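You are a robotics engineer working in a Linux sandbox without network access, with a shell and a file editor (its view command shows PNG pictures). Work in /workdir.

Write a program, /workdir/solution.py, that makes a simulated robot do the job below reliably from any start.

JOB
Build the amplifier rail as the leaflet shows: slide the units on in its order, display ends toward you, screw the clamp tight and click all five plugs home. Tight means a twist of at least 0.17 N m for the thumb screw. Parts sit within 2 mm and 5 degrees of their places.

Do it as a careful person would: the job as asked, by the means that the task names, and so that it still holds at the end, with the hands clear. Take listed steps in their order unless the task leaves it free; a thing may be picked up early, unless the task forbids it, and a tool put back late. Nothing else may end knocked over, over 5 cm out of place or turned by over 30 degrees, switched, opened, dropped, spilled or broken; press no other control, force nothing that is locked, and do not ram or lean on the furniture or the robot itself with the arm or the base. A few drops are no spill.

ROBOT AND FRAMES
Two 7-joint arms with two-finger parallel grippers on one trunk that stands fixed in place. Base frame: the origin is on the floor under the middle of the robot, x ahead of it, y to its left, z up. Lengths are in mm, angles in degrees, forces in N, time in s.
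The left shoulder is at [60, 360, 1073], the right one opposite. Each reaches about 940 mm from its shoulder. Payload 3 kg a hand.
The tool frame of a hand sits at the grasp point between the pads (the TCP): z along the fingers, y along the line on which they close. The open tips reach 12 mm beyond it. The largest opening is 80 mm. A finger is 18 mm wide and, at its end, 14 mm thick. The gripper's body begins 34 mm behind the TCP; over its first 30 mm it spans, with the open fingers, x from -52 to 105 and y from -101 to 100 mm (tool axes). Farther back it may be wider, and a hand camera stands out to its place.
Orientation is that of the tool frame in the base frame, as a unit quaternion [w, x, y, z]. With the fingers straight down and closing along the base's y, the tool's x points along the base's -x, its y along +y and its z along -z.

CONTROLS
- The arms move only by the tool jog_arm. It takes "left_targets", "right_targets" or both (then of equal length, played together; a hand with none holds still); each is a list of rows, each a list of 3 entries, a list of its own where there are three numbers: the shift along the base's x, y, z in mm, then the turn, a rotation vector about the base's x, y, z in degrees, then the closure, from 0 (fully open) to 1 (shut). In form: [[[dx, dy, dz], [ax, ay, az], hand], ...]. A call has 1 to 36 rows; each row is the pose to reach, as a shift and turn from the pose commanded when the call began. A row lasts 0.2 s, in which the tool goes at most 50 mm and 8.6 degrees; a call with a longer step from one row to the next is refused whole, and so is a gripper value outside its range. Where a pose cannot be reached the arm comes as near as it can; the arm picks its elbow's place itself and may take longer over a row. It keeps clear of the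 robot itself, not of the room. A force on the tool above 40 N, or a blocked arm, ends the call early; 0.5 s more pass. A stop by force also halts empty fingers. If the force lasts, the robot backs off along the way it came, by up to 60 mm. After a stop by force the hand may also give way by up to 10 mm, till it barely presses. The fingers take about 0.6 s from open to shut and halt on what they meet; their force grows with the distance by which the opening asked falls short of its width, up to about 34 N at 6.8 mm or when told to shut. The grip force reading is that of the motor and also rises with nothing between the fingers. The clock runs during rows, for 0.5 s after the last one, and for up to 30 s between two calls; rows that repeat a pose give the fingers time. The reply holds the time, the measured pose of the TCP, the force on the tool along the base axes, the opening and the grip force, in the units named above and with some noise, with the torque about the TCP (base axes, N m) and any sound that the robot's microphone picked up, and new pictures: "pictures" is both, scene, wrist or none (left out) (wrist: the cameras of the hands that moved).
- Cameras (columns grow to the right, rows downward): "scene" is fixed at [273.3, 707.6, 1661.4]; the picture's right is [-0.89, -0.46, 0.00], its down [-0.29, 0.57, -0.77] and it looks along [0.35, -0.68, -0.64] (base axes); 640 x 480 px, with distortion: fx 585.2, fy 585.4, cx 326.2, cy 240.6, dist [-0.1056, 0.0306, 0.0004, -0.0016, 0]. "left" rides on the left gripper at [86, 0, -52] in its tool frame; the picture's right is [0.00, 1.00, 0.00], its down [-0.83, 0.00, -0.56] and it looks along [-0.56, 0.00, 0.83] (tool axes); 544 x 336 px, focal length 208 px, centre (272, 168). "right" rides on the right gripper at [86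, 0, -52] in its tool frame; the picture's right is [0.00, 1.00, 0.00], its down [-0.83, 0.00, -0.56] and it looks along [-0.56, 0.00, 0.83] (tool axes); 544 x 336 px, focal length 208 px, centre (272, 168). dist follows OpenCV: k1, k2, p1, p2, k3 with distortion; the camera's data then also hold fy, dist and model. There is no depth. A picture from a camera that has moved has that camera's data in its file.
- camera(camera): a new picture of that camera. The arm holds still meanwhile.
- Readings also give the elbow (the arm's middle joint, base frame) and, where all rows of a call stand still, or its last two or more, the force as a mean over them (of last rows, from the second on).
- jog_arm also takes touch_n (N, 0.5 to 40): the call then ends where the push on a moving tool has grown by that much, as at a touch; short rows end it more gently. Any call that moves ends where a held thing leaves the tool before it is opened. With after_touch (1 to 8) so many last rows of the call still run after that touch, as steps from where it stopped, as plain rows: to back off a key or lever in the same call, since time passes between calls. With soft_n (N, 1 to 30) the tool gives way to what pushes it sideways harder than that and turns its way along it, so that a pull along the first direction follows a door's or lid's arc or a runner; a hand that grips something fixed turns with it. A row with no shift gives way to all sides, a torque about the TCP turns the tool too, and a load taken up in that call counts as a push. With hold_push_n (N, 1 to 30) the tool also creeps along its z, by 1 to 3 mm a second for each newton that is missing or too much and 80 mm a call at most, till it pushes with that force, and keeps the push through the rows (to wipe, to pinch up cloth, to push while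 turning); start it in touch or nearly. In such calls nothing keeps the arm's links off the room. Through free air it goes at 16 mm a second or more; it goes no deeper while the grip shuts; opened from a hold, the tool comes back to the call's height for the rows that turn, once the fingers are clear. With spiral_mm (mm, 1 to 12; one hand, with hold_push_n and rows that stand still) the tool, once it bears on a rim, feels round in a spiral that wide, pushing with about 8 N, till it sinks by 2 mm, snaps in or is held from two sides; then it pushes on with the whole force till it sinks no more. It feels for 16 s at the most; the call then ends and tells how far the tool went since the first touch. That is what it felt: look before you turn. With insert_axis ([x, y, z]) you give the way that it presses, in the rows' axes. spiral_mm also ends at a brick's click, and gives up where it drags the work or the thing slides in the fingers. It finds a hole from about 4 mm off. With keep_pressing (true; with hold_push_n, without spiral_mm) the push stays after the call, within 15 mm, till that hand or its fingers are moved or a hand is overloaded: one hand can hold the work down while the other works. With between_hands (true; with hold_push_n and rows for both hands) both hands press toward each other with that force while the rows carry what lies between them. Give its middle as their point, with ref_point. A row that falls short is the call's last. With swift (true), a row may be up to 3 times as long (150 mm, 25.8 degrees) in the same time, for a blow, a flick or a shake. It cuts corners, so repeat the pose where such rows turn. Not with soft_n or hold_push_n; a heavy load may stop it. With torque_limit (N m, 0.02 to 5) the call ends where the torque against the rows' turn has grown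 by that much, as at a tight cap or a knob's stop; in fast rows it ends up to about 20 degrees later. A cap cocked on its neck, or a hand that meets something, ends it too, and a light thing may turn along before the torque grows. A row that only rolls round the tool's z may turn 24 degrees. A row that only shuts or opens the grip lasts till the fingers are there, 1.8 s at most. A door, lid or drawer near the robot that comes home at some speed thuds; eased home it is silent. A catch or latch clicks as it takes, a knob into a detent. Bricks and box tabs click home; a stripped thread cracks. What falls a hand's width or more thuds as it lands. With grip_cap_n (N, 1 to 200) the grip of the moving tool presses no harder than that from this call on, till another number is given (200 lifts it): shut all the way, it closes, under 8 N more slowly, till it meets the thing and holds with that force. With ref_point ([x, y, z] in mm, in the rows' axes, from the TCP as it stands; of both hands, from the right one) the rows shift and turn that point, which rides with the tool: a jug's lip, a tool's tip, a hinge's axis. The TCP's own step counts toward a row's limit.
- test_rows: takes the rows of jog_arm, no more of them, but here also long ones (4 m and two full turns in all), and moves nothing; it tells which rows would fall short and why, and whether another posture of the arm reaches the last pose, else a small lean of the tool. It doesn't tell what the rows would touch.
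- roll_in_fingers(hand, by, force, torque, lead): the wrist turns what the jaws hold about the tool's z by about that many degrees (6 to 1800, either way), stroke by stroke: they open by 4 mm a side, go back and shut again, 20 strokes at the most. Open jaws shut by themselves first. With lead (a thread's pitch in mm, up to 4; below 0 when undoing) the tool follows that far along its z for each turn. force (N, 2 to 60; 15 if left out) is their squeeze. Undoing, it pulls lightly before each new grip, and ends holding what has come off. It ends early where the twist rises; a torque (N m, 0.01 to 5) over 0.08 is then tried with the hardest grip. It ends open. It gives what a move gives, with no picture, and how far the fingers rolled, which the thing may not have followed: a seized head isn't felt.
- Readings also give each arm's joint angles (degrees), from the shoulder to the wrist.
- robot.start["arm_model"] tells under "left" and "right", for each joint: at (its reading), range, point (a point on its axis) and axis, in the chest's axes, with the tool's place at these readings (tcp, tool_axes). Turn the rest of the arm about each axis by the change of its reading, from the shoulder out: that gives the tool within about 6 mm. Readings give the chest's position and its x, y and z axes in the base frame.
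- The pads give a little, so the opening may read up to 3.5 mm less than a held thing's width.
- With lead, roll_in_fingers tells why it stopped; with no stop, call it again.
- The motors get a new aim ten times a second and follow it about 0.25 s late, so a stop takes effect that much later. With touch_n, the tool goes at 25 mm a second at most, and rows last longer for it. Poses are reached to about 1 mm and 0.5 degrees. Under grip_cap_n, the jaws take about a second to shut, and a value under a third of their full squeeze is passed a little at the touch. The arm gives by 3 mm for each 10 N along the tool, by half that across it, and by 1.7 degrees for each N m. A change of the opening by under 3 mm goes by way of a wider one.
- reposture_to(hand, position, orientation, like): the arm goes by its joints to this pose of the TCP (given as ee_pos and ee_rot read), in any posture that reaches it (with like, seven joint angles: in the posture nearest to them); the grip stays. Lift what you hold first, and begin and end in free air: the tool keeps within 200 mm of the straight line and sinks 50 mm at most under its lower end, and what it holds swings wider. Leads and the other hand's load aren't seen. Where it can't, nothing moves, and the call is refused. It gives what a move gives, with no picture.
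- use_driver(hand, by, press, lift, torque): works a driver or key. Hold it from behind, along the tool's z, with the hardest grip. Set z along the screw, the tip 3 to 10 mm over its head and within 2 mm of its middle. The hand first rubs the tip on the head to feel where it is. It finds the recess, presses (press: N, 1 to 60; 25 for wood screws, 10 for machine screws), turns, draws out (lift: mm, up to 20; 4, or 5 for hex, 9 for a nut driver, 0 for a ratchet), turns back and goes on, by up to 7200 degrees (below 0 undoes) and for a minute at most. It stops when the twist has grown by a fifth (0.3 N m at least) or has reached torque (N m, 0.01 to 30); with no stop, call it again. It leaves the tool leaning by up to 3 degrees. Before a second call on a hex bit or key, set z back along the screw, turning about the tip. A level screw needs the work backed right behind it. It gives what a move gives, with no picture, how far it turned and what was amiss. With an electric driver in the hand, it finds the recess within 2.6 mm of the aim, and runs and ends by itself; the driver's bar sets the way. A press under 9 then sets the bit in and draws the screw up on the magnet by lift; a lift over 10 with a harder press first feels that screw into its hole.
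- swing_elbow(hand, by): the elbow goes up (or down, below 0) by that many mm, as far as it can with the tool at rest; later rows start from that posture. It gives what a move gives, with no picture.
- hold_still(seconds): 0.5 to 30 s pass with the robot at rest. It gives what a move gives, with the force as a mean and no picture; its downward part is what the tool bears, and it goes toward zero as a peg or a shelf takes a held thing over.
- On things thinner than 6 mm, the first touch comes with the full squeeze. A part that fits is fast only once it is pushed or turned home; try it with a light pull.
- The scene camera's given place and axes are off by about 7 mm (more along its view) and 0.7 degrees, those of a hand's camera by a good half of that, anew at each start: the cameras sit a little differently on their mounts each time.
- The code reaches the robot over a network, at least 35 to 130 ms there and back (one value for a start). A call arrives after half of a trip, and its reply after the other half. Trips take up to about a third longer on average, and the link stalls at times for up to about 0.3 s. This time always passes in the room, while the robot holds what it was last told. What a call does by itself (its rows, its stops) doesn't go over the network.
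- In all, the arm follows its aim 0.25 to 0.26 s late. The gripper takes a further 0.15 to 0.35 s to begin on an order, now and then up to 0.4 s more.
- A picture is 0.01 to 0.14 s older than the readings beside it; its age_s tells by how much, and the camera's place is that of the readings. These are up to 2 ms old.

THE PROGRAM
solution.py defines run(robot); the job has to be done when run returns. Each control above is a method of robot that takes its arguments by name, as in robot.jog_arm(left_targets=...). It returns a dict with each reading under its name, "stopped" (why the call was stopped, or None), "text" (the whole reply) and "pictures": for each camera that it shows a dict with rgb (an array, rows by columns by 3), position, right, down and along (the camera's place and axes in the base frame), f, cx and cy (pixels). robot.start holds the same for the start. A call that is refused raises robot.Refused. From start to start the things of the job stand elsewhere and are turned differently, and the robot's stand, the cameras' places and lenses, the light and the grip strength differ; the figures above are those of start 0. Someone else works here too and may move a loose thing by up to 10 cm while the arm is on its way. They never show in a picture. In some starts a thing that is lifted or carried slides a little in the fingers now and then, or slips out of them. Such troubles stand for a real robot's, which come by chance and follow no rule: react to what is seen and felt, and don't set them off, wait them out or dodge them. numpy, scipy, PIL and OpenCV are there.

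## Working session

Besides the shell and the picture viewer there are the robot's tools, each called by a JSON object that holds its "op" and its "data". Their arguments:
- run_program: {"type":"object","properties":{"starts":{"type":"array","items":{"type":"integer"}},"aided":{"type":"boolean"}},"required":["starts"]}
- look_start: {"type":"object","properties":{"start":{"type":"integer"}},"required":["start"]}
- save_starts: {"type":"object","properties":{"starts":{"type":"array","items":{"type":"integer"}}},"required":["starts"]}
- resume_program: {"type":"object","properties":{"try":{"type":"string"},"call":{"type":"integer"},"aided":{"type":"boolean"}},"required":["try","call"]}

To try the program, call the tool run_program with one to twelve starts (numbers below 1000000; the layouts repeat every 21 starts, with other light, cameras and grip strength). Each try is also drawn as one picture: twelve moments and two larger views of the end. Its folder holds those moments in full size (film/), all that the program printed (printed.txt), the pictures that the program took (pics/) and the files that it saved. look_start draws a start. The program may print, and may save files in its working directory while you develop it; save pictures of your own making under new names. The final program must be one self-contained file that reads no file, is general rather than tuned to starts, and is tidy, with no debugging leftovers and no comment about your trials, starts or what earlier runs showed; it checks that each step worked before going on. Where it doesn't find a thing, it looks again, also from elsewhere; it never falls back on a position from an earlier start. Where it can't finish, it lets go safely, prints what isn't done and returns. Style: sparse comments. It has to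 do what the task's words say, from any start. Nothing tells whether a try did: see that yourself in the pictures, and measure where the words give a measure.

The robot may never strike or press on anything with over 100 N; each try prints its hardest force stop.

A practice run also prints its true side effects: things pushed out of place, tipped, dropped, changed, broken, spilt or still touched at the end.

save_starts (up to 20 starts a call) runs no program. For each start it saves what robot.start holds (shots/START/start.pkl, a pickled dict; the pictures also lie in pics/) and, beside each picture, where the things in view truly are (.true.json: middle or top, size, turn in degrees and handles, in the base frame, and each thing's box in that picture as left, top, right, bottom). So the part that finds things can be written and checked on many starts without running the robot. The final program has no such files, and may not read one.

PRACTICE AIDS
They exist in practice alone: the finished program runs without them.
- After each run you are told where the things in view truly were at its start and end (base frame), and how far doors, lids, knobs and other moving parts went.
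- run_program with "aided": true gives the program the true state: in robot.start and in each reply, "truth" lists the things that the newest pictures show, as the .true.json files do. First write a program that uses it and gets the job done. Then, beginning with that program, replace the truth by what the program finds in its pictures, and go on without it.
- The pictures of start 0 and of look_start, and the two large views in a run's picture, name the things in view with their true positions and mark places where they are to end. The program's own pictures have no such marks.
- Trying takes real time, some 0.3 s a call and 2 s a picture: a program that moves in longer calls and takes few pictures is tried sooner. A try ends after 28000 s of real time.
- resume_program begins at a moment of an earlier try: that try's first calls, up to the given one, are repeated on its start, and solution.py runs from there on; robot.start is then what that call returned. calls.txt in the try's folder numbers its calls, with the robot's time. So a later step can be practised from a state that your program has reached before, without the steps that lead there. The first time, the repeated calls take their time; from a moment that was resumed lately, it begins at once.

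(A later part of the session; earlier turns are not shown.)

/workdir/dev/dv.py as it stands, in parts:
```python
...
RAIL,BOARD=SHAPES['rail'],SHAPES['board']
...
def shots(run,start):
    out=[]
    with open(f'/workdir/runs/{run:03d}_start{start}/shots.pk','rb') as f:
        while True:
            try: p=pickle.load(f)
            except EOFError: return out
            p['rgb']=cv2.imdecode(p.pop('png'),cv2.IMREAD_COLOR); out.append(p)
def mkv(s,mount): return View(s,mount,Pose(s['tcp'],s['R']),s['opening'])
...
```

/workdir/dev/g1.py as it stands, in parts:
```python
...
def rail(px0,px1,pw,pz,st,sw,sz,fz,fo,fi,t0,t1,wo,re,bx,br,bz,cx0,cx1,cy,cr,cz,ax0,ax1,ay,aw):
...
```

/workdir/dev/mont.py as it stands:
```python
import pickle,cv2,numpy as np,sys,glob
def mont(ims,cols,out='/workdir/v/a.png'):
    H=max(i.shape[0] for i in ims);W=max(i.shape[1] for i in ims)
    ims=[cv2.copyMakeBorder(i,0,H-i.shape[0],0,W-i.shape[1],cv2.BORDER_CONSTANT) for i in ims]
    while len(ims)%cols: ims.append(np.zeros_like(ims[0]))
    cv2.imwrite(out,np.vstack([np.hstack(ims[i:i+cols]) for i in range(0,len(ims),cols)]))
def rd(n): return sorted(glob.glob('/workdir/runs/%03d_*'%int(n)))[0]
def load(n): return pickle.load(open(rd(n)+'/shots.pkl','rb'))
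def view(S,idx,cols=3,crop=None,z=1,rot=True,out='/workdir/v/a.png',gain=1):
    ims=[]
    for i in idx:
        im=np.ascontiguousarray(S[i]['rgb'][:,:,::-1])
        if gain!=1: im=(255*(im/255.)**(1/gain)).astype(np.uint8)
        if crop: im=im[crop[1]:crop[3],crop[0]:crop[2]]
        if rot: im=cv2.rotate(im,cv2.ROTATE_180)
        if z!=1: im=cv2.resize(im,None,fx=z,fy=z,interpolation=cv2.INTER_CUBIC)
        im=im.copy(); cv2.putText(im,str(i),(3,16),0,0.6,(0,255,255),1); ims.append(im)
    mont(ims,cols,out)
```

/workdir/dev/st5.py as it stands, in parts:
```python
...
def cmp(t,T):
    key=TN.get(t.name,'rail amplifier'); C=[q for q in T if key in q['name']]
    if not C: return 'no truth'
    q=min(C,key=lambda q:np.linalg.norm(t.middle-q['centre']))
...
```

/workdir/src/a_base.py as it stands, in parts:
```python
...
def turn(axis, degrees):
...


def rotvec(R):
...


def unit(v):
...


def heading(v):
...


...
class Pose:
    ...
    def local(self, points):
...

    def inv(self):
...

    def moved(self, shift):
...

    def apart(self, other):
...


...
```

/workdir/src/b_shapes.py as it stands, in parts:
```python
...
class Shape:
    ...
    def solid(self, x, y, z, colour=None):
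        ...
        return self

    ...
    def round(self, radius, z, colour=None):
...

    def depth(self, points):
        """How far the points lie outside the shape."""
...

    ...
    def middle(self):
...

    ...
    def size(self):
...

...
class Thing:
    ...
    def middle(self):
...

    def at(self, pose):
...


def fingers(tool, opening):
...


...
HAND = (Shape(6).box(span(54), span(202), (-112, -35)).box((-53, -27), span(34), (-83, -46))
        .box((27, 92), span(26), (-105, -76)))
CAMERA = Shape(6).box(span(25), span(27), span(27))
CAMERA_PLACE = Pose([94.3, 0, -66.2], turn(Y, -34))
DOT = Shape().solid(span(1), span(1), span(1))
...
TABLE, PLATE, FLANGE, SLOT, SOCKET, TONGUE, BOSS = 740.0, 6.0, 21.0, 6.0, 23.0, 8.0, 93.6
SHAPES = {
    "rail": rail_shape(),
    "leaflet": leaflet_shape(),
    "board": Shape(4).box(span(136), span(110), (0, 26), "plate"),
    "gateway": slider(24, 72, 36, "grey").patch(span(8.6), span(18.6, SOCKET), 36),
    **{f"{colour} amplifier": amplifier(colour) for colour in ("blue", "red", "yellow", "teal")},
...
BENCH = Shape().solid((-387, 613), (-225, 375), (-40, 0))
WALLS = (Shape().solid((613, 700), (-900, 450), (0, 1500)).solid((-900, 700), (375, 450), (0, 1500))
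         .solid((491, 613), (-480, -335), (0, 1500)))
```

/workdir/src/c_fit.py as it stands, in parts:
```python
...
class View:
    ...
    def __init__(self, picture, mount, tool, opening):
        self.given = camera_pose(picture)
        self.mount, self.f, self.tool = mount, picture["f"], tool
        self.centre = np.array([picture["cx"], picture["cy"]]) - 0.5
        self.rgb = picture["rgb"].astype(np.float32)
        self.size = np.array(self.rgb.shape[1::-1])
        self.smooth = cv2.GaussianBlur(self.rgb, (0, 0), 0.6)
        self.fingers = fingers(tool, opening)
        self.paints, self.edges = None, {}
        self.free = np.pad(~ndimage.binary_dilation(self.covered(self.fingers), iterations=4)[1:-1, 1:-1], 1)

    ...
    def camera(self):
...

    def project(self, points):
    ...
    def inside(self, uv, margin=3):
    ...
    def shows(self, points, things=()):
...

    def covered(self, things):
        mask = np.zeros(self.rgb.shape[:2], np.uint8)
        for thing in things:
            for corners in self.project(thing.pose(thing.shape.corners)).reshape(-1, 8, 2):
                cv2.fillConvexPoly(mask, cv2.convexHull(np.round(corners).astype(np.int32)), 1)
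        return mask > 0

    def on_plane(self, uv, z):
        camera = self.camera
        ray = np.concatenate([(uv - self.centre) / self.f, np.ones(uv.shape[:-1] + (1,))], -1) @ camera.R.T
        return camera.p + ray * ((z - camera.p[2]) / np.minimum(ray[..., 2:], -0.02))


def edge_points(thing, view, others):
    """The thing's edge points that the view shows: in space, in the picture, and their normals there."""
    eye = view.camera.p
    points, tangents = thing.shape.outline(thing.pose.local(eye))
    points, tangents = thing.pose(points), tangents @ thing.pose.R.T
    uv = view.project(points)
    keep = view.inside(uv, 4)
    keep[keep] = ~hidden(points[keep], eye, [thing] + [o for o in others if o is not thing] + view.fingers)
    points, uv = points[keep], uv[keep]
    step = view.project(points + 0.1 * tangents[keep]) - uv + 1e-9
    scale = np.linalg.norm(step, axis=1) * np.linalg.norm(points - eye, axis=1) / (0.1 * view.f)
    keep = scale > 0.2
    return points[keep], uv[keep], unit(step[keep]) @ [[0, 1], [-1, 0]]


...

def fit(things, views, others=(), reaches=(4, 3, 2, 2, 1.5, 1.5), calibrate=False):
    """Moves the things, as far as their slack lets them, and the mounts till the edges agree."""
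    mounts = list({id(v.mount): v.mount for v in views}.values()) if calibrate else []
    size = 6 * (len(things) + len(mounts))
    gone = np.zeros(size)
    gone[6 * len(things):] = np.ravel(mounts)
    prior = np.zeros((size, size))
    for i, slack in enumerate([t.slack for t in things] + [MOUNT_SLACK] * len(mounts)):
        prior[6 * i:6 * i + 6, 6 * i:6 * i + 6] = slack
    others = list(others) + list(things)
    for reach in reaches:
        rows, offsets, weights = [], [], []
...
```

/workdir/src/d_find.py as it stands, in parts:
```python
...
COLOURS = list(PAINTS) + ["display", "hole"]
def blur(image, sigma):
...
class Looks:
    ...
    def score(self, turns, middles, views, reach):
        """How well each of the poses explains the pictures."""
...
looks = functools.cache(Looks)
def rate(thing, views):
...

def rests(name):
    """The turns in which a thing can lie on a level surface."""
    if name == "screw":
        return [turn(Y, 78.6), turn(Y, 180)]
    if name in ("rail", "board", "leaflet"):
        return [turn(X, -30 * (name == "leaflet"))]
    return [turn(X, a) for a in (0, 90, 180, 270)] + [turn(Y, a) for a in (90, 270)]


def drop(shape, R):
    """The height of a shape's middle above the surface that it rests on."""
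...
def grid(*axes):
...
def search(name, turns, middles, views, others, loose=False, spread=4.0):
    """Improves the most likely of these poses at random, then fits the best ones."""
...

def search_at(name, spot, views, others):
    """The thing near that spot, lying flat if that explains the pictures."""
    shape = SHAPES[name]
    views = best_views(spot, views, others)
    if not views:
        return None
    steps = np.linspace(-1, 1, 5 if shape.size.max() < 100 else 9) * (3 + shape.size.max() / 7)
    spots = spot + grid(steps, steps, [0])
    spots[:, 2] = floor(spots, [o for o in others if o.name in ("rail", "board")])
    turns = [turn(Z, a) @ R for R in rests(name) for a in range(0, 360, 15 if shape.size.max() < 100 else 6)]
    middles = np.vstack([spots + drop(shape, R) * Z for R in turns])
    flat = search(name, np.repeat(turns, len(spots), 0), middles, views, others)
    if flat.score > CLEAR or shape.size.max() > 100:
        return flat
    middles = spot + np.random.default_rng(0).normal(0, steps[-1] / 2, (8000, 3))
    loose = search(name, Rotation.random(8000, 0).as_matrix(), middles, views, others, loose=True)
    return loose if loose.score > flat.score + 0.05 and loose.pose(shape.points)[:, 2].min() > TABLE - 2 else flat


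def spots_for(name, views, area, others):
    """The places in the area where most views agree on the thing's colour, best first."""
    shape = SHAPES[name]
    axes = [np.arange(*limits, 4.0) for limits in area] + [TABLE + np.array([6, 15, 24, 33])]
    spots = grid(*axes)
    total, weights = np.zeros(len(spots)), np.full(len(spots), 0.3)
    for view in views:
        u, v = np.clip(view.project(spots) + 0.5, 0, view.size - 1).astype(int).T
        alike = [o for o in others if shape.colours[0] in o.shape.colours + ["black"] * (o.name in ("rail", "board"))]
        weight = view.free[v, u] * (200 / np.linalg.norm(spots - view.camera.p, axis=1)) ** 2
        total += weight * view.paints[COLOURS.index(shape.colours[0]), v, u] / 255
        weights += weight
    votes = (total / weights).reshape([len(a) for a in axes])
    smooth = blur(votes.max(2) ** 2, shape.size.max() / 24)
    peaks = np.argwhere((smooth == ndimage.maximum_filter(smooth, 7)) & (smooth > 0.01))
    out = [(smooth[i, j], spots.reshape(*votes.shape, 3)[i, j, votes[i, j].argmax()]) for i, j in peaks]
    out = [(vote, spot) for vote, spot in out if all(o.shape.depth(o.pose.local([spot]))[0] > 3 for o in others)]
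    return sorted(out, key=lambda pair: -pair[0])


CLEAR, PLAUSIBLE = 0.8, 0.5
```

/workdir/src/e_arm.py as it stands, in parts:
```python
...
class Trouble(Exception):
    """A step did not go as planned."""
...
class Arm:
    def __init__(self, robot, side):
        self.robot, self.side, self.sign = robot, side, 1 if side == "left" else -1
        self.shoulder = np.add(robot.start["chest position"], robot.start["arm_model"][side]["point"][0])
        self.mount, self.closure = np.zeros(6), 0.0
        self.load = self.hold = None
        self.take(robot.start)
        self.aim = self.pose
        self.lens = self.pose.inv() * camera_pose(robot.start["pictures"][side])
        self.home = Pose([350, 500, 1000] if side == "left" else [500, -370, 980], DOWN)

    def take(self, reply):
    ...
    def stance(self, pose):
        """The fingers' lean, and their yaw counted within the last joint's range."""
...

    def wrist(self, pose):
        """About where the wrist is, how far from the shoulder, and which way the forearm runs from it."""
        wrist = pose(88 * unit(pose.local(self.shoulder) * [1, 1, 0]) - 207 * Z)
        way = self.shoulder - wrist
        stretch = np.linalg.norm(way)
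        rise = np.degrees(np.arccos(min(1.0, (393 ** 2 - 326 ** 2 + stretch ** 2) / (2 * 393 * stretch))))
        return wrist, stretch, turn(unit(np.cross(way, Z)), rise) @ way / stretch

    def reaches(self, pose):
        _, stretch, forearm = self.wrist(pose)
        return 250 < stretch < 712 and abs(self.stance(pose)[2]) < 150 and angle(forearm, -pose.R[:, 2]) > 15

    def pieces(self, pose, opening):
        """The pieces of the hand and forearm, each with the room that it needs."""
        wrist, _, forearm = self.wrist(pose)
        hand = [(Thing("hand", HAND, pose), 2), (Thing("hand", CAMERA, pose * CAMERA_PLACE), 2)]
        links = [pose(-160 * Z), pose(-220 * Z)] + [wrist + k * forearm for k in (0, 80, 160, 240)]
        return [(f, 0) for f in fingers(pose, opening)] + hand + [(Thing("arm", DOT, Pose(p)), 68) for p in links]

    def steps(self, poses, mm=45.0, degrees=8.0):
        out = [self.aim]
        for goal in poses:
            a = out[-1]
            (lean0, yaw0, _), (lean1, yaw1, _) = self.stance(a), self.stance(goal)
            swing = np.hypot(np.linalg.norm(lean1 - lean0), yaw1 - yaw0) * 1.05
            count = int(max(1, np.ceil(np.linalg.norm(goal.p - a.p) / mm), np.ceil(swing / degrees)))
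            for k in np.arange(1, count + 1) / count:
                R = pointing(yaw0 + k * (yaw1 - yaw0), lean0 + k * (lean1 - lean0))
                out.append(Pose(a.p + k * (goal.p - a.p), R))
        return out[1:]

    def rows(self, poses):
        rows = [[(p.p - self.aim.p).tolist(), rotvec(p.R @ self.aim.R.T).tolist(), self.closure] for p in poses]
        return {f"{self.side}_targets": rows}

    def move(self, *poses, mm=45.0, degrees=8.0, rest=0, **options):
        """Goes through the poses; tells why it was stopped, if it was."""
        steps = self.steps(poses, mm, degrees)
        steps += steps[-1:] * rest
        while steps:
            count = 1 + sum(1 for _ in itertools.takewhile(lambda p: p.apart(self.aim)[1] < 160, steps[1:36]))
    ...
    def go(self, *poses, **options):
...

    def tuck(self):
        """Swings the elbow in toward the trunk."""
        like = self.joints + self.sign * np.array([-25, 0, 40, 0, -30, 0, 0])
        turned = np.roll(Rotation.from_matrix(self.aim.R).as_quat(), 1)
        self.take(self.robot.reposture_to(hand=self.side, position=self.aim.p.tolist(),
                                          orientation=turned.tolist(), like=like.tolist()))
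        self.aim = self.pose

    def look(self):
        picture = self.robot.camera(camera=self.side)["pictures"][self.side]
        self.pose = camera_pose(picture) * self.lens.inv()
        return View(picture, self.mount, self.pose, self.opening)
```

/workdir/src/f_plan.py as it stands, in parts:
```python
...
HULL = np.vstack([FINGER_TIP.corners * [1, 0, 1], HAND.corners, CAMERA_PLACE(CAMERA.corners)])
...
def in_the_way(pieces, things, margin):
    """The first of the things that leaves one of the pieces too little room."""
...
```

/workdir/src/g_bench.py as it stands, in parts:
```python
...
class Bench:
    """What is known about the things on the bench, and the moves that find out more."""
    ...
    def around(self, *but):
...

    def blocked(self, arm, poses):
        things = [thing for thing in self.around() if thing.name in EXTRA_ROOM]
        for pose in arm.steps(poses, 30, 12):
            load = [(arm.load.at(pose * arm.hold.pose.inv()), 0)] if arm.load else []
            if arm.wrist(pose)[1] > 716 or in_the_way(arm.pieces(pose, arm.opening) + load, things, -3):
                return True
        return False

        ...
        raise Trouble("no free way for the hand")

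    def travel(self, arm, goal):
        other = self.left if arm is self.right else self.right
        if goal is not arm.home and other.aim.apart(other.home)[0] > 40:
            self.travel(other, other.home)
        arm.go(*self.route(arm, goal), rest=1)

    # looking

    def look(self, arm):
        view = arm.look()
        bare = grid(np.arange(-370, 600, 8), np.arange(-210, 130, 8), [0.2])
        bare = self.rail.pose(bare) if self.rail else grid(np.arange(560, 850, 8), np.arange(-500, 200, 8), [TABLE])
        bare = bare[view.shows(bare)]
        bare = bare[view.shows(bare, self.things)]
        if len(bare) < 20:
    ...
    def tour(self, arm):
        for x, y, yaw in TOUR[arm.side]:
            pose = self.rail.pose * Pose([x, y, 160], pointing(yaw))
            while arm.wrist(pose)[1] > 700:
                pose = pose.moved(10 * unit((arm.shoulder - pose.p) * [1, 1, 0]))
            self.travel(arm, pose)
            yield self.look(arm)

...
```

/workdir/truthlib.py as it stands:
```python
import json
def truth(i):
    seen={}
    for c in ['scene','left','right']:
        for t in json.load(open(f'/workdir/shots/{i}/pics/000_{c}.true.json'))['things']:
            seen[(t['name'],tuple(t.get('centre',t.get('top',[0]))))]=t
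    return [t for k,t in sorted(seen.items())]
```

```bash
cd /workdir; python - <<'E'
s=open('src/e_arm.py').read()
a=s.index('    def wrist(self, pose):'); b=s.index('    def steps(self')
s=s[:a]+'''    def wrist(self, pose):
        return pose(88 * unit(pose.local(self.shoulder) * [1, 1, 0]) - 207 * Z)

    def stretch(self, pose):
        return np.linalg.norm(self.wrist(pose) - self.shoulder)

    def reaches(self, pose):
        return 250 < self.stretch(pose) < 712 and abs(self.stance(pose)[2]) < 150

    def chain(self, joints):
        """The tool's pose, the joints' places and how the tool follows each joint."""
        link, places, axes = Pose(self.chest), [], []
        turns = turn(self.axes * (joints - self.model["at"])[:, None], 1)
        for point, axis, R in zip(np.array(self.model["point"]), self.axes, turns):
            places.append(link(point))
            axes.append(link.R @ axis)
            link = link * Pose(point - R @ point, R)
        tool = link * Pose(self.model["tcp"], np.transpose(self.model["tool_axes"]))
        return tool, np.array(places), np.hstack([np.radians(np.cross(axes, tool.p - places)), axes]).T

    def follow(self, joints, pose):
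        """The joints after a short step to the pose: the arm takes the smallest change."""
        for _ in range(2):
            tool, _, J = self.chain(joints)
            joints = joints + J.T @ np.linalg.solve(J @ J.T + 0.003 * np.eye(6), np.r_[pose.p - tool.p, rotvec(pose.R @ tool.R.T)])
        return joints

    def swivel(self, joints, degrees):
        """The joints with the elbow swung in toward the trunk and the tool where it was."""
        tool = self.chain(joints)[0]
        for _ in range(abs(degrees) // 5):
            idle = np.linalg.svd(self.chain(joints)[2])[2][-1]
            joints = self.follow(joints + 5 * idle * np.sign(idle[2] * self.sign * degrees), tool)
        return joints

    def links(self, joints):
        """The elbow and the forearm as balls."""
        elbow, wrist = self.chain(joints)[1][3:5]
        return [(Thing("arm", DOT, Pose(elbow + k * (wrist - elbow))), 125 if k == 0 else 68) for k in (0, 0.25, 0.5, 0.75, 1)]

    def pieces(self, pose, opening):
        """The pieces of the hand, each with the room that it needs."""
        hand = [(Thing("hand", HAND, pose), 2), (Thing("hand", CAMERA, pose * CAMERA_PLACE), 2)]
        wrist = [(Thing("arm", DOT, Pose(p)), 62) for p in (pose(-160 * Z), pose(-220 * Z), self.wrist(pose))]
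        return [(finger, 0) for finger in fingers(pose, opening)] + hand + wrist

'''+s[b:]
s=s.replace('''        self.shoulder = np.add(robot.start["chest position"], robot.start["arm_model"][side]["point"][0])
''','''        self.model, self.chest = robot.start["arm_model"][side], np.array(robot.start["chest position"])
        self.shoulder, self.axes = self.chest + self.model["point"][0], unit(np.array(self.model["axis"]))
''')
s=s.replace('''    def steps(self, poses, mm=45.0, degrees=8.0):
        out = [self.aim]''','''    def steps(self, poses, mm=45.0, degrees=8.0, start=None):
        out = [start or self.aim]''')
a=s.index('    def tuck(self):'); b=s.index('    def look(self')
s=s[:a]+'''    def tuck(self, degrees):
        like = self.swivel(self.joints, degrees).tolist()
        turned = np.roll(Rotation.from_matrix(self.aim.R).as_quat(), 1).tolist()
        self.take(self.robot.reposture_to(hand=self.side, position=self.aim.p.tolist(), orientation=turned, like=like))
        self.aim = self.pose

'''+s[b:]
open('src/e_arm.py','w').write(s)
s=open('src/b_shapes.py').read()
s=s.replace(".solid((491, 613), (-480, -335), (0, 1500)))",".solid((491, 613), (-1200, -335), (0, 1500)))")
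open('src/b_shapes.py','w').write(s)
s=open('src/g_bench.py').read()
a=s.index('    def blocked(self'); b=s.index('    # looking')
s=s[:a]+'''    def swing_for(self, arm, way):
        """How far the elbow has to be swung in for the arm to pass along the way; None if nothing helps."""
        tall = [thing for thing in self.around() if thing.name in ("leaflet", "walls", "bench")]
        steps = arm.steps(way[1:], 40, 10, way[0])
        for pose in steps:
            load = [(arm.load.at(pose * arm.hold.pose.inv()), 0)] if arm.load else []
            if arm.stretch(pose) > 716 or in_the_way(arm.pieces(pose, arm.opening) + load, [t for t in tall if t.name != "bench"], -3):
                return None
        first, limits = arm.joints, np.array(arm.model["range"]) + [3, -3]
        for pose in arm.steps(way[:1]):
            first = arm.follow(first, pose)
        for swing in (0, 40, 70, 100, -40):
            joints = arm.swivel(first, swing)
            for pose in steps:
                before, joints = joints, arm.follow(joints, pose)
                if ((joints < limits[:, 0]) | (joints > limits[:, 1]) | (np.abs(joints - before) > 35)).any() \\
                        or in_the_way(arm.links(joints), tall, 0):
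                    break
            else:
                return swing
        return None

    def route(self, arm, goal):
        """A way up over everything, across and down that keeps off the leaflet and the walls, and its swing."""
        tops = [thing.pose(thing.shape.corners)[:, 2].max() for thing in self.things if thing.name != "leaflet"]
        hull = np.vstack([HULL, arm.hold.pose.local(arm.load.shape.corners)]) if arm.load else HULL
        hang = max(-(hull @ pose.R[2]).min() for pose in arm.steps([goal], 1000, 15) + [arm.aim])
        height = max(tops + [TABLE + 45]) + 12 + hang
        up, over = (Pose([*pose.p[:2], max(height, pose.p[2])], pose.R) for pose in (arm.aim, goal))
        ways = [[up, over, goal]]
        for lo, hi in (((-150, -150, 130), (400, 20, 300)), ((0, -150, 130), (300, -60, 300))) if self.rail else ():
            inner = [Pose(self.rail.pose(np.clip(self.rail.pose.local(end.p), lo, hi)), end.R) for end in (up, over)]
            ways.append([up, *inner, over, goal])
        for way in ways:
            swing = self.swing_for(arm, way)
            if swing is not None:
                return way, swing
        return None

    def travel(self, arm, goal, short=0.0):
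        """Goes to the goal, or stays that much above it."""
        other = self.left if arm is self.right else self.right
        if goal is not arm.home and other.aim.apart(other.home)[0] > 40:
            self.travel(other, other.home)
        way, swing = self.route(arm, goal) or ([], 0)
        if not way:
            raise Trouble("no free way for the arm")
        if swing:
            arm.go(way[0].moved(30 * Z))
            arm.tuck(swing)
        arm.go(*way[:-2], way[-2].moved(max(0, goal.p[2] + short - way[-2].p[2]) * Z), goal.moved(short * Z), rest=1)

'''+s[b:]
s=s.replace("while arm.wrist(pose)[1] > 700:","while arm.stretch(pose) > 700:")
open('src/g_bench.py','w').write(s)
E
cat > dev/cal.py <<'E'
from dv import *
import time
NOM={0:(725,-37),1:(725,-37),2:(775,-37),3:(725,-87),4:(775,-37),5:(725,-87),6:(725,-37),7:(725,-37),8:(775,-37),9:(725,-137),10:(725,-87)}
class Fake:
    def __init__(s,n): s.start=pickle.load(open(f'/workdir/shots/{n%21}/start.pkl','rb'))
def bench(n): return Bench(Fake(n))
def see(b,s):
    arm=b.left if s['hand']=='left' else b.right
    arm.look=lambda: mkv(s,arm.mount)
    return b.look(arm)
if __name__=='__main__':
  b=bench(0); a=b.right; q=np.array([9.4,13.7,5.2,124.9,-1.9,41.5,15.8])
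  for q in (q,np.array([-7.9,54.9,-0.3,59.,0.4,66.2,-8.7])):
   for d in (40,70,100):
    q2=a.swivel(q,d); print(d,q2.round(),a.chain(q2)[1][3].round(),(a.chain((q+q2)/2)[0].p-a.chain(q)[0].p).round(1))
  for n in NOM:
    S=shots(23 if n==3 else 24,n); b=bench(n); v=see(b,S[0]); t0=time.time()
    sp=spots_for('rail',[v],((560,950),(-500,200)),[])
    print(n,[(round(x,2),p.round().tolist()) for x,p in sp[:3]])
    for x,p in sp[:3]:
        t=search_at('rail',p,[v],[])
        if t: print('    ',(t.pose.p[:2]-NOM[n]).round(1),round(heading(t.pose.R[:,0]),1),round(t.score,2),round(t.support,2))
    t=Thing('rail',RAIL,Pose([*NOM[n],740],turn(Z,-90))); fit([t],[v],reaches=(5,4,3,2,1.5)); print('   true',(t.pose.p[:2]-NOM[n]).round(1),round(rate(t,[v]),2),round(t.support,2),round(time.time()-t0,1))
E
cd dev; python cal.py
```

```text
40 [ 36.  15. -22. 125.   8.  42.   9.] [ 203. -294. 1359.] [-1.2 -0.3 -3.9]
70 [ 55.  18. -41. 124.  18.  43.   2.] [ 194. -262. 1354.] [ -4.6  -1.6 -14.3]
100 [ 72.  26. -59. 123.  31.  47.  -6.] [ 182. -215. 1339.] [-13.2  -6.6 -37.8]
40 [  7.  58. -27.  58.  24.  69. -18.] [ 369. -360. 1177.] [-3.9 -1.9 -9.8]
70 [ 16.  64. -46.  57.  43.  74. -24.] [ 374. -333. 1159.] [-13.2 -11.1 -29.2]
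100 [ 22.  73. -65.  55.  62.  81. -28.] [ 378. -314. 1132.] [-29.  -31.7 -55.3]
0 [(np.float32(0.11), [712.0, 88.0, 764.0]), (np.float32(0.11), [692.0, -152.0, 755.0]), (np.float32(0.02), [560.0, -500.0, 746.0])]
     [ 12.9 245.7] -81.8 0.34 0.17
     [-5.  -0.4] -90.5 0.83 0.82
   true [-5.  -0.4] 0.83 0.82 1.7
1 [(np.float32(0.1), [720.0, 92.0, 773.0]), (np.float32(0.05), [708.0, -176.0, 746.0]), (np.float32(0.05), [696.0, -96.0, 764.0])]
     [ 26.1 252.7] -83.9 0.37 0.14
     [  2.2 -13.8] -90.8 0.53 0.48
     [2.2 4. ] -90.7 0.72 0.65
   true [2.2 4. ] 0.72 0.65 1.7
2 [(np.float32(0.09), [724.0, 96.0, 764.0]), (np.float32(0.08), [748.0, -168.0, 746.0])]
     [ -9.3 248.6] -99.2 0.34 0.27
     [  6.8 -23.5] -87.8 0.52 0.4
   true [ 1.2 -0.1] 0.46 0.49 1.3
3 [(np.float32(0.12), [720.0, 48.0, 764.0]), (np.float32(0.1), [696.0, -148.0, 764.0])]
     [ 25.4 248.9] -90.1 0.31 0.23
     [3.1 1.6] -90.0 0.69 0.8
   true [3.1 1.6] 0.69 0.8 1.0
4 [(np.float32(0.07), [756.0, 112.0, 764.0]), (np.float32(0.07), [736.0, -136.0, 764.0]), (np.float32(0.03), [632.0, -92.0, 746.0])]
     [-19.  243.2] -90.1 0.23 0.22
     [2.6 4. ] -89.8 0.66 0.65
     [ -42.8 -129.4] 144.6 0.17 0.14
   true [2.6 4. ] 0.67 0.65 1.4
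5 [(np.float32(0.14), [708.0, 36.0, 764.0]), (np.float32(0.08), [692.0, -152.0, 764.0]), (np.float32(0.02), [608.0, -500.0, 746.0])]
     [ 32.4 228.3] -88.2 0.35 0.17
     [-2.4 -4.1] -89.4 0.76 0.74
     [ -61.7 -515.9] 124.4 0.14 0.18
   true [-2.5 -4.1] 0.76 0.74 1.5
6 [(np.float32(0.08), [696.0, -140.0, 764.0]), (np.float32(0.07), [716.0, 96.0, 764.0]), (np.float32(0.01), [560.0, -500.0, 746.0])]
     [3.1 1.1] -90.4 0.8 0.79
     [ 27.2 234.7] -90.5 0.31 0.25
   true [3.  1.1] 0.79 0.79 1.1
7 [(np.float32(0.12), [732.0, 60.0, 764.0]), (np.float32(0.09), [688.0, -100.0, 764.0]), (np.float32(0.02), [560.0, -144.0, 764.0])]
     [ 3.1 20.5] 59.9 0.31 0.14
     [0.5 2.4] -90.1 0.64 0.78
     [ -78.6 -103.1] -175.4 0.13 0.13
   true [0.5 2.4] 0.64 0.78 1.5
8 [(np.float32(0.11), [740.0, -160.0, 755.0]), (np.float32(0.1), [768.0, 88.0, 773.0])]
     [-5.5  1.8] -89.7 0.58 0.57
     [-23.6 235.2] -64.5 0.3 0.1
   true [-4.2 -1.8] 0.55 0.52 1.0
9 [(np.float32(0.16), [724.0, -4.0, 773.0]), (np.float32(0.07), [696.0, -256.0, 764.0]), (np.float32(0.07), [708.0, -176.0, 746.0])]
     [ -3.3 251.3] -85.8 0.31 0.23
     [2.8 1.4] -90.2 0.73 0.82
     [2.8 1.4] -90.2 0.73 0.82
   true [2.8 1.4] 0.73 0.82 1.4
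10 [(np.float32(0.11), [712.0, 56.0, 773.0]), (np.float32(0.06), [696.0, -152.0, 764.0]), (np.float32(0.01), [560.0, -424.0, 746.0])]
     [-33.9  92.9] 61.9 0.29 0.1
     [5.7 4.5] -89.5 0.45 0.42
     [-172.6 -403.2] 90.3 0.18 0.19
   true [ 0.7 -0.4] 0.37 0.32 1.4
```

```bash
cd /workdir; python - <<'E'
s=open('src/d_find.py').read()
s=s.replace('''def rests(name):''','''def calibrate(thing, views):
    """Finds how the camera sits on its mount, from pictures of one level thing from several sides."""
    chance, best, mount = np.random.default_rng(0), np.zeros((1, 6)), views[0].mount
    mount[:] = 0
    for reach, scale in ((3, 1), (3, 0.7), (3, 0.5), (2, 0.3), (2, 0.2), (1, 0.1)):
        tries = chance.choice(best, 1500) + chance.normal(0, scale, (1500, 6)) * (10, 10, 1.2, 4, 4, 4)
        turns, middles = turn(tries[:, 2:3] * Z, 1) @ thing.pose.R, thing.middle + tries[:, :2] @ [X, Y]
        scores = sum(looks(thing.shape).score(turns, middles - tries[:, 3:] @ v.camera.R.T, [v], reach) for v in views)
        best = tries[np.argsort(-scores)[:30]]
    i = scores.argmax()
    thing.pose, mount[:3] = Pose(middles[i] - turns[i] @ thing.shape.middle, turns[i]), tries[i, 3:]
    fit([thing], views, reaches=(3, 2, 2, 1.5, 1.5, 1.5), mounts=[mount])
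    return rate(thing, views)


def rests(name):''')
open('src/d_find.py','w').write(s)
s=open('src/c_fit.py').read()
s=s.replace("reaches=(4, 3, 2, 2, 1.5, 1.5), calibrate=False):","reaches=(4, 3, 2, 2, 1.5, 1.5), mounts=()):")
s=s.replace("    mounts = list({id(v.mount): v.mount for v in views}.values()) if calibrate else []\n","")
open('src/c_fit.py','w').write(s)
s=open('src/g_bench.py').read()
s=s.replace('''        for swing in (0, 40, 70, 100, -40):
''','''        for swing in (0, 35, 70, 105, -35):
''')
s=s.replace('''            arm.go(way[0].moved(30 * Z))
            arm.tuck(swing)''','''            arm.go(way[0].moved(20 * Z))
        for _ in range(abs(swing) // 35):
            arm.tuck(35 * np.sign(swing))''')
open('src/g_bench.py','w').write(s)
E
cat > dev/cal2.py <<'E'
from cal import *
for n in NOM:
    S=shots(23 if n==3 else 24,n); b=bench(n); t0=time.time()
    k=sum(s['name']=='first' for s in S)
    V=[see(b,s) for s in [S[0]]+S[k:k+2]]
    sp=spots_for('rail',V,((560,950),(-500,200)),[])
    rail=max([t for x,p in sp[:3] if (t:=search_at('rail',p,V,[]))],key=lambda t:t.score); s0=rail.score; p0=rail.pose.p[:2]-NOM[n]
    calibrate(rail,V); out='%2d %s %.2f -> %s %.2f %.2f/%.2f %s'%(n,p0.round(0),s0,(rail.pose.p[:2]-NOM[n]).round(1),heading(rail.pose.R[:,0]),rail.score,rail.support,b.right.mount.round(1))
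    b.rail=rail; b.fittings=[rail]
    L=[see(b,s) for s in S if s['name']=='tour' and s['hand']=='left']
    if L:
        c=rail.at(rail.pose); L=[v for v in L if v.shows(rail.middle[None])[0] or v.inside(v.project(rail.middle))]; calibrate(c,L); out+=' | L%d %s %.2f/%.2f %s'%(len(L),(c.pose.p[:2]-NOM[n]).round(1),c.score,c.support,b.left.mount.round(1))
    print(out,'%.0fs'%(time.time()-t0))
E
cd dev; python cal2.py
```

```text
 0 [-1.  4.] 0.53 -> [-0.5 -0.3] -89.99 0.76/0.83 [-1.5  4.3  1.2 -0.   0.1 -0.2] 5s
 1 [2. 1.] 0.59 -> [-0.9 -0.9] -89.74 0.73/0.67 [-1.7  0.   1.2  0.  -0.2 -0.4] | L5 [-0.3 -0.4] 0.75/0.74 [-0.7 -1.6  4.5  0.1 -0.   0.2] 11s
 2 [  3. -36.] 0.38 -> [-1.1 -0.9] -89.62 0.71/0.70 [-2.  -4.2  5.7  0.   0.3 -0. ] 6s
 3 [ 1. -2.] 0.53 -> [ 0.2 -0. ] -90.18 0.74/0.84 [ 0.1 -3.   1.  -0.1 -0.   0.3] | L5 [ 0. -0.] 0.69/0.74 [-3.  -0.2  2.9  0.1  0.3  0. ] 12s
 4 [-1.  1.] 0.57 -> [-0.4 -0.3] -90.00 0.70/0.78 [ 1.3 -1.4  2.8  0.  -0.3  0.1] | L5 [-0.5 -0.8] 0.73/0.79 [ 0.7  1.6 -1.1  0.2 -0.6 -0.1] 11s
 5 [ 2. -1.] 0.45 -> [-1.2 -0.9] -89.72 0.73/0.77 [ 2.3 -0.6  4.4 -0.3  0.5  0.2] | L5 [-0.2 -0.5] 0.77/0.80 [ 1.  -1.9  3.8 -0.1  0.5 -0.2] 10s
 6 [  1. -14.] 0.48 -> [-0.8 -0.7] -89.76 0.73/0.78 [ 0.4 -2.8 -0.5 -0.2 -0.2 -0.4] | L5 [ 0.1 -0.7] 0.73/0.71 [ 1.8  0.9  5.9  0.4  0.3 -0. ] 10s
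 7 [1. 1.] 0.47 -> [0.1 0.1] -90.01 0.69/0.79 [-3.3  0.2 -2.3  0.1 -0.  -0. ] 6s
 8 [-3.  1.] 0.45 -> [-0.5 -1.3] -89.88 0.71/0.74 [-4.9  0.7 -5.1 -0.3  0.1 -0.1] | L5 [-0.3 -0.9] 0.71/0.68 [-0.5 -0.4  7.4 -0.1 -0.1 -0.2] 10s
 9 [2. 1.] 0.60 -> [ 0.2 -0.3] -90.03 0.71/0.79 [-1.5  0.5 -2.   0.5 -0.1 -0.1] | L5 [-0.3 -0.1] 0.68/0.77 [-0.   2.5  2.9 -0.1 -0.1  0.3] 10s
10 [1. 1.] 0.44 -> [-0.7 -0.2] -89.78 0.66/0.66 [ 1.3 -1.4  7.   0.3 -0.  -0.4] | L5 [-0.6 -0.5] 0.68/0.74 [ 0.3  1.   2.1 -0.5  0.2  0.1] 11s
```

```bash
cd /workdir; python - <<'E'
s=open('src/d_find.py').read()
a=s.index('def spots_for('); 
s=s[:a]+'''def spots_for(name, views, area, others):
    """The places in the area where most views agree on the thing's colour, best first."""
    shape = SHAPES[name]
    axes = [np.arange(*limits, 4.0) for limits in area] + [TABLE + np.array([6, 15, 24, 33, 48])]
    spots = grid(*axes)
    total, weights = np.zeros(len(spots)), np.full(len(spots), 0.3)
    for view in views:
        u, v = np.clip(view.project(spots) + 0.5, 0, view.size - 1).astype(int).T
        likely = view.paints[COLOURS.index(shape.colours[0])] * ~view.covered([o for o in others if o.name in ALIKE.get(name, ())], 2)
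        weight = view.free[v, u] * (200 / np.linalg.norm(spots - view.camera.p, axis=1)) ** 2
        total += weight * likely[v, u] / 255
        weights += weight
    votes = (total / weights).reshape([len(a) for a in axes])
    smooth = blur(votes.max(2) ** 2, shape.size.max() / 24)
    peaks = np.argwhere((smooth == ndimage.maximum_filter(smooth, 7)) & (smooth > 0.01))
    out = [(smooth[i, j], spots.reshape(*votes.shape, 3)[i, j, votes[i, j].argmax()]) for i, j in peaks]
    out = [(vote, spot) for vote, spot in out if all(o.shape.depth(o.pose.local([spot]))[0] > 1 for o in others)]
    return sorted(out, key=lambda pair: -pair[0])


def find_leaflet(rail, views):
    shape, R = SHAPES["leaflet"], rail.pose.R @ rests("leaflet")[0]
    middles = rail.pose(grid(np.arange(-100, 260, 8), np.arange(140, 330, 6), [drop(shape, R)]))
    turns = [turn(Z, a) @ R for a in np.arange(-15, 16, 2.5)]
    views = sorted(views, key=lambda v: -v.shows(rail.pose(grid(np.arange(-150, 300, 20), [170], [30, 60]))).sum())[:5]
    best = search("leaflet", np.repeat(turns, len(middles), 0), np.tile(middles, (len(turns), 1)), views, [rail])
    shifted = [best.at(best.pose * Pose(100.5 * k * X)) for k in (-1, 0, 1)]
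    for thing in shifted:
        fit([thing], views, [rail], (3, 2, 1.5, 1.5))
        thing.score = thing.support
    return max(shifted, key=lambda thing: thing.score)


ALIKE = {"board": ("rail", "leaflet"), "end unit": ("board", "leaflet"), "gateway": ("board", "leaflet"),
         "clamp": ("leaflet",), "white plug": ("leaflet",)}
CLEAR, PLAUSIBLE = 0.8, 0.4
'''
s=s.replace('''    if flat.score > CLEAR or shape.size.max() > 100:
        return flat
''','''    if flat.score > CLEAR or shape.size.max() > 100 or not loose:
        return flat
''').replace("def search_at(name, spot, views, others):","def search_at(name, spot, views, others, loose=True):")
open('src/d_find.py','w').write(s)
s=open('src/c_fit.py').read()
s=s.replace("np.pad(~ndimage.binary_dilation(self.covered(self.fingers), iterations=4)[1:-1, 1:-1], 1)","np.pad(~self.covered(self.fingers, 4)[1:-1, 1:-1], 1)")
s=s.replace('''    def covered(self, things):''','''    def covered(self, things, border):''')
s=s.replace('''        return mask > 0
''','''        return cv2.dilate(mask, None, iterations=border) > 0
''')
a=s.index('    def on_plane'); b=s.index('def edge_points')
s=s[:a].rstrip()+'\n\n\n'+s[b:]
open('src/c_fit.py','w').write(s)
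E
cat > dev/det.py <<'E'
from cal import *
from st5 import cmp
def prep(n,run):
    S=shots(run,n); b=bench(n); k=sum(s['name']=='first' for s in S)
    V=[see(b,s) for s in [S[0]]+S[k:k+2]]
    rail=Thing('rail',RAIL,Pose([*NOM[n],740],turn(Z,-90))); calibrate(rail,V); b.rail=rail; b.fittings=[rail]
    b.room = [Thing("bench", BENCH, rail.pose), Thing("walls", WALLS, rail.pose)]
    V=[see(b,s) for s in S if s['name'] in('first','tour')]
    L=[v for v in V if v.mount is b.left.mount and v.inside(v.project(rail.middle))]
    if L: calibrate(rail.at(rail.pose),L)
    T={}
    for s in S:
        for q in s['truth'] or []:
            if 'size' in q: T.setdefault((q['name'],tuple(q['centre'])),q)
    return S,b,V,list(T.values())
if __name__=='__main__':
  for n in map(int,sys.argv[1:]):
    S,b,V,T=prep(n,23 if n==3 else 24); t0=time.time(); rail=b.rail
    L=find_leaflet(rail,V); q=[q for q in T if 'leaflet' in q['name']][0]
    print(n,'leaflet %.2f'%L.score,(L.pose.p+98*turn(Z,q['yaw'])@Y-q['centre'])[:2].round(),round(heading(L.pose.R[:,0])-q['yaw'],1),'%.0fs'%(time.time()-t0))
    others=[rail,L]; c=rail.pose(BENCH.corners); area=np.c_[c.min(0)+15,c.max(0)-15][:2]
    for name in list(SHAPES)[2:]:
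        t0=time.time(); sp=spots_for(name,V,area,others); k=6 if name=='white plug' else 2; res=[]
        for vote,spot in sp[:k]:
            t=search_at(name,spot,V,others,False)
            if t and not any(np.linalg.norm(t.middle-r.middle)<8 for r in res):
                res.append(t); print('  %-10s v%.2f s%.2f/%.2f %s'%(name[:10],vote,t.score,t.support,cmp(t,T)))
        others+=sorted(res,key=lambda t:-t.score)[:k-2 or 1]
E
cd dev; time (python det.py 5 > /tmp/a.txt & python det.py 9 > /tmp/b.txt; wait); paste /tmp/a.txt /tmp/b.txt | column -t -s $'\t' | sed 's/  */ /g'
```

```text
real	1m26.160s
user	2m45.871s
sys	0m3.842s
bash: column: command not found
```

```bash
cat /tmp/a.txt /tmp/b.txt | sed 's/  */ /g'; python -c "import numpy; numpy.show_config()" | grep -i -m3 -E "blas|name"
```

```text
5 leaflet 0.47 [-4. 1.] -0.1 9s
 board v0.58 s0.72/0.76 d [ 0. -0.2 -0. ] yaw -90/-90 tilt 0/0
 board v0.02 s0.09/0.09 d [-137.3 -517.9 -0. ] yaw -42/-90 tilt 0/0
 gateway v0.16 s0.44/0.48 d [-0.3 -0.6 0.1] yaw 48/48 tilt 0/0
 gateway v0.09 s0.27/0.28 d [ 68.3 333. 6.1] yaw -178/48 tilt 0/0
 blue ampli v0.62 s0.48/0.29 d [-98.4 504.8 -0.4] yaw 96/83 tilt 180/0
 blue ampli v0.55 s0.91/0.62 d [-0.2 -0.9 -0.3] yaw 83/83 tilt 0/0
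 red amplif v0.65 s0.91/0.62 d [-0. 0.1 -0.4] yaw 166/166 tilt 0/0
 yellow amp v0.40 s0.81/0.64 d [-0.5 -0.5 -0.3] yaw -65/-65 tilt 0/0
 teal ampli v0.44 s0.83/0.61 d [-0.8 0.1 -0.3] yaw 154/154 tilt 0/0
 end unit v0.50 s0.63/0.51 d [-1. 0. -0.] yaw -66/-66 tilt 0/0
 end unit v0.25 s0.28/0.23 d [-115.6 596.8 -0. ] yaw 90/-66 tilt 180/0
 clamp v0.71 s0.36/0.25 d [ 17.6 772.4 -0. ] yaw 90/4 tilt 180/0
 clamp v0.64 s0.33/0.22 d [-194.6 772.3 -0. ] yaw 90/4 tilt 180/0
 screw v0.48 s0.41/0.16 d [26.8 6.3 0.8] yaw -121/60 tilt 79/78
 green plug v0.76 s0.36/0.31 d [ 3.5 5. -11. ] yaw -14/-108 tilt 0/8
 white plug v0.61 s0.55/0.68 d [-0.1 -0.4 0. ] yaw -167/-166 tilt 0/0
 white plug v0.52 s0.55/0.70 d [-0.2 -0.5 0. ] yaw 179/179 tilt 0/0
 white plug v0.49 s0.48/0.62 d [-0.3 -0.4 0. ] yaw 138/-43 tilt 0/0
 white plug v0.42 s0.47/0.60 d [-0.1 -0.4 -0. ] yaw -112/68 tilt 0/0
 white plug v0.12 s0.12/0.22 d [ 143.6 -751.6 -7. ] yaw -88/68 tilt 90/0
 white plug v0.11 s0.14/0.20 d [ 106.2 -741.2 -7. ] yaw 91/68 tilt 90/0
9 leaflet 0.49 [-3. -1.] 0.4 9s
 board v0.54 s0.73/0.73 d [-0.1 0. 0. ] yaw 94/-86 tilt 0/0
 board v0.02 s0.09/0.11 d [ -99.6 -145.8 -0. ] yaw 175/-86 tilt 0/0
 gateway v0.21 s0.51/0.65 d [-0. 0.5 0.1] yaw 48/48 tilt 0/0
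 gateway v0.09 s0.24/0.26 d [ 139. -104. 0.] yaw 152/48 tilt 90/0
 blue ampli v0.58 s0.55/0.24 d [-240.1 655.1 -0.3] yaw 96/2 tilt 180/0
 blue ampli v0.56 s0.89/0.66 d [-0.4 1.3 -0.3] yaw 15/15 tilt 0/0
 red amplif v0.27 s0.82/0.65 d [ 0.3 0.4 -0.3] yaw 2/2 tilt 0/0
 yellow amp v0.44 s0.87/0.71 d [ 0.3 1. -0.4] yaw 18/18 tilt 0/0
 teal ampli v0.65 s0.94/0.68 d [ 0.1 1. -0.4] yaw -10/-11 tilt 0/0
 end unit v0.61 s0.71/0.70 d [ 0.3 0.6 -0. ] yaw -38/143 tilt 0/0
 end unit v0.23 s0.28/0.31 d [ 34.4 505.4 0. ] yaw 90/143 tilt 180/0
 clamp v0.69 s0.35/0.24 d [138.5 609.9 -0. ] yaw 90/122 tilt 180/0
 clamp v0.63 s0.36/0.15 d [ 68.9 605.7 -1. ] yaw -55/122 tilt 90/0
 screw v0.47 s0.42/0.24 d [37. 24.1 -2.2] yaw -142/120 tilt 79/86
 green plug v0.78 s0.77/0.61 d [-0.1 0.1 0. ] yaw -27/-27 tilt 0/0
 green plug v0.15 s0.30/0.46 d [ 107.5 -714.5 0. ] yaw -4/-27 tilt 90/0
 white plug v0.59 s0.54/0.66 d [0. 0.4 0. ] yaw 157/-24 tilt 0/0
 white plug v0.59 s0.48/0.61 d [0.1 0. 0. ] yaw 158/-23 tilt 0/0
 white plug v0.47 s0.48/0.68 d [0. 0.3 0. ] yaw 148/148 tilt 0/0
 white plug v0.21 s0.42/0.74 d [0.2 0.7 0. ] yaw -85/-75 tilt 90/90
 white plug v0.13 s0.21/0.20 d [-165.7 -53.6 -7. ] yaw 110/-24 tilt 90/0
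 white plug v0.07 s0.20/0.31 d [ 15. -68.9 -13. ] yaw -98/148 tilt 90/0
      "name": "gcc",
      "name": "cython",
      "name": "gcc",
numpy/__config__.py:155: UserWarning: Install `pyyaml` for better output
  warnings.warn("Install `pyyaml` for better output", stacklevel=1)
```

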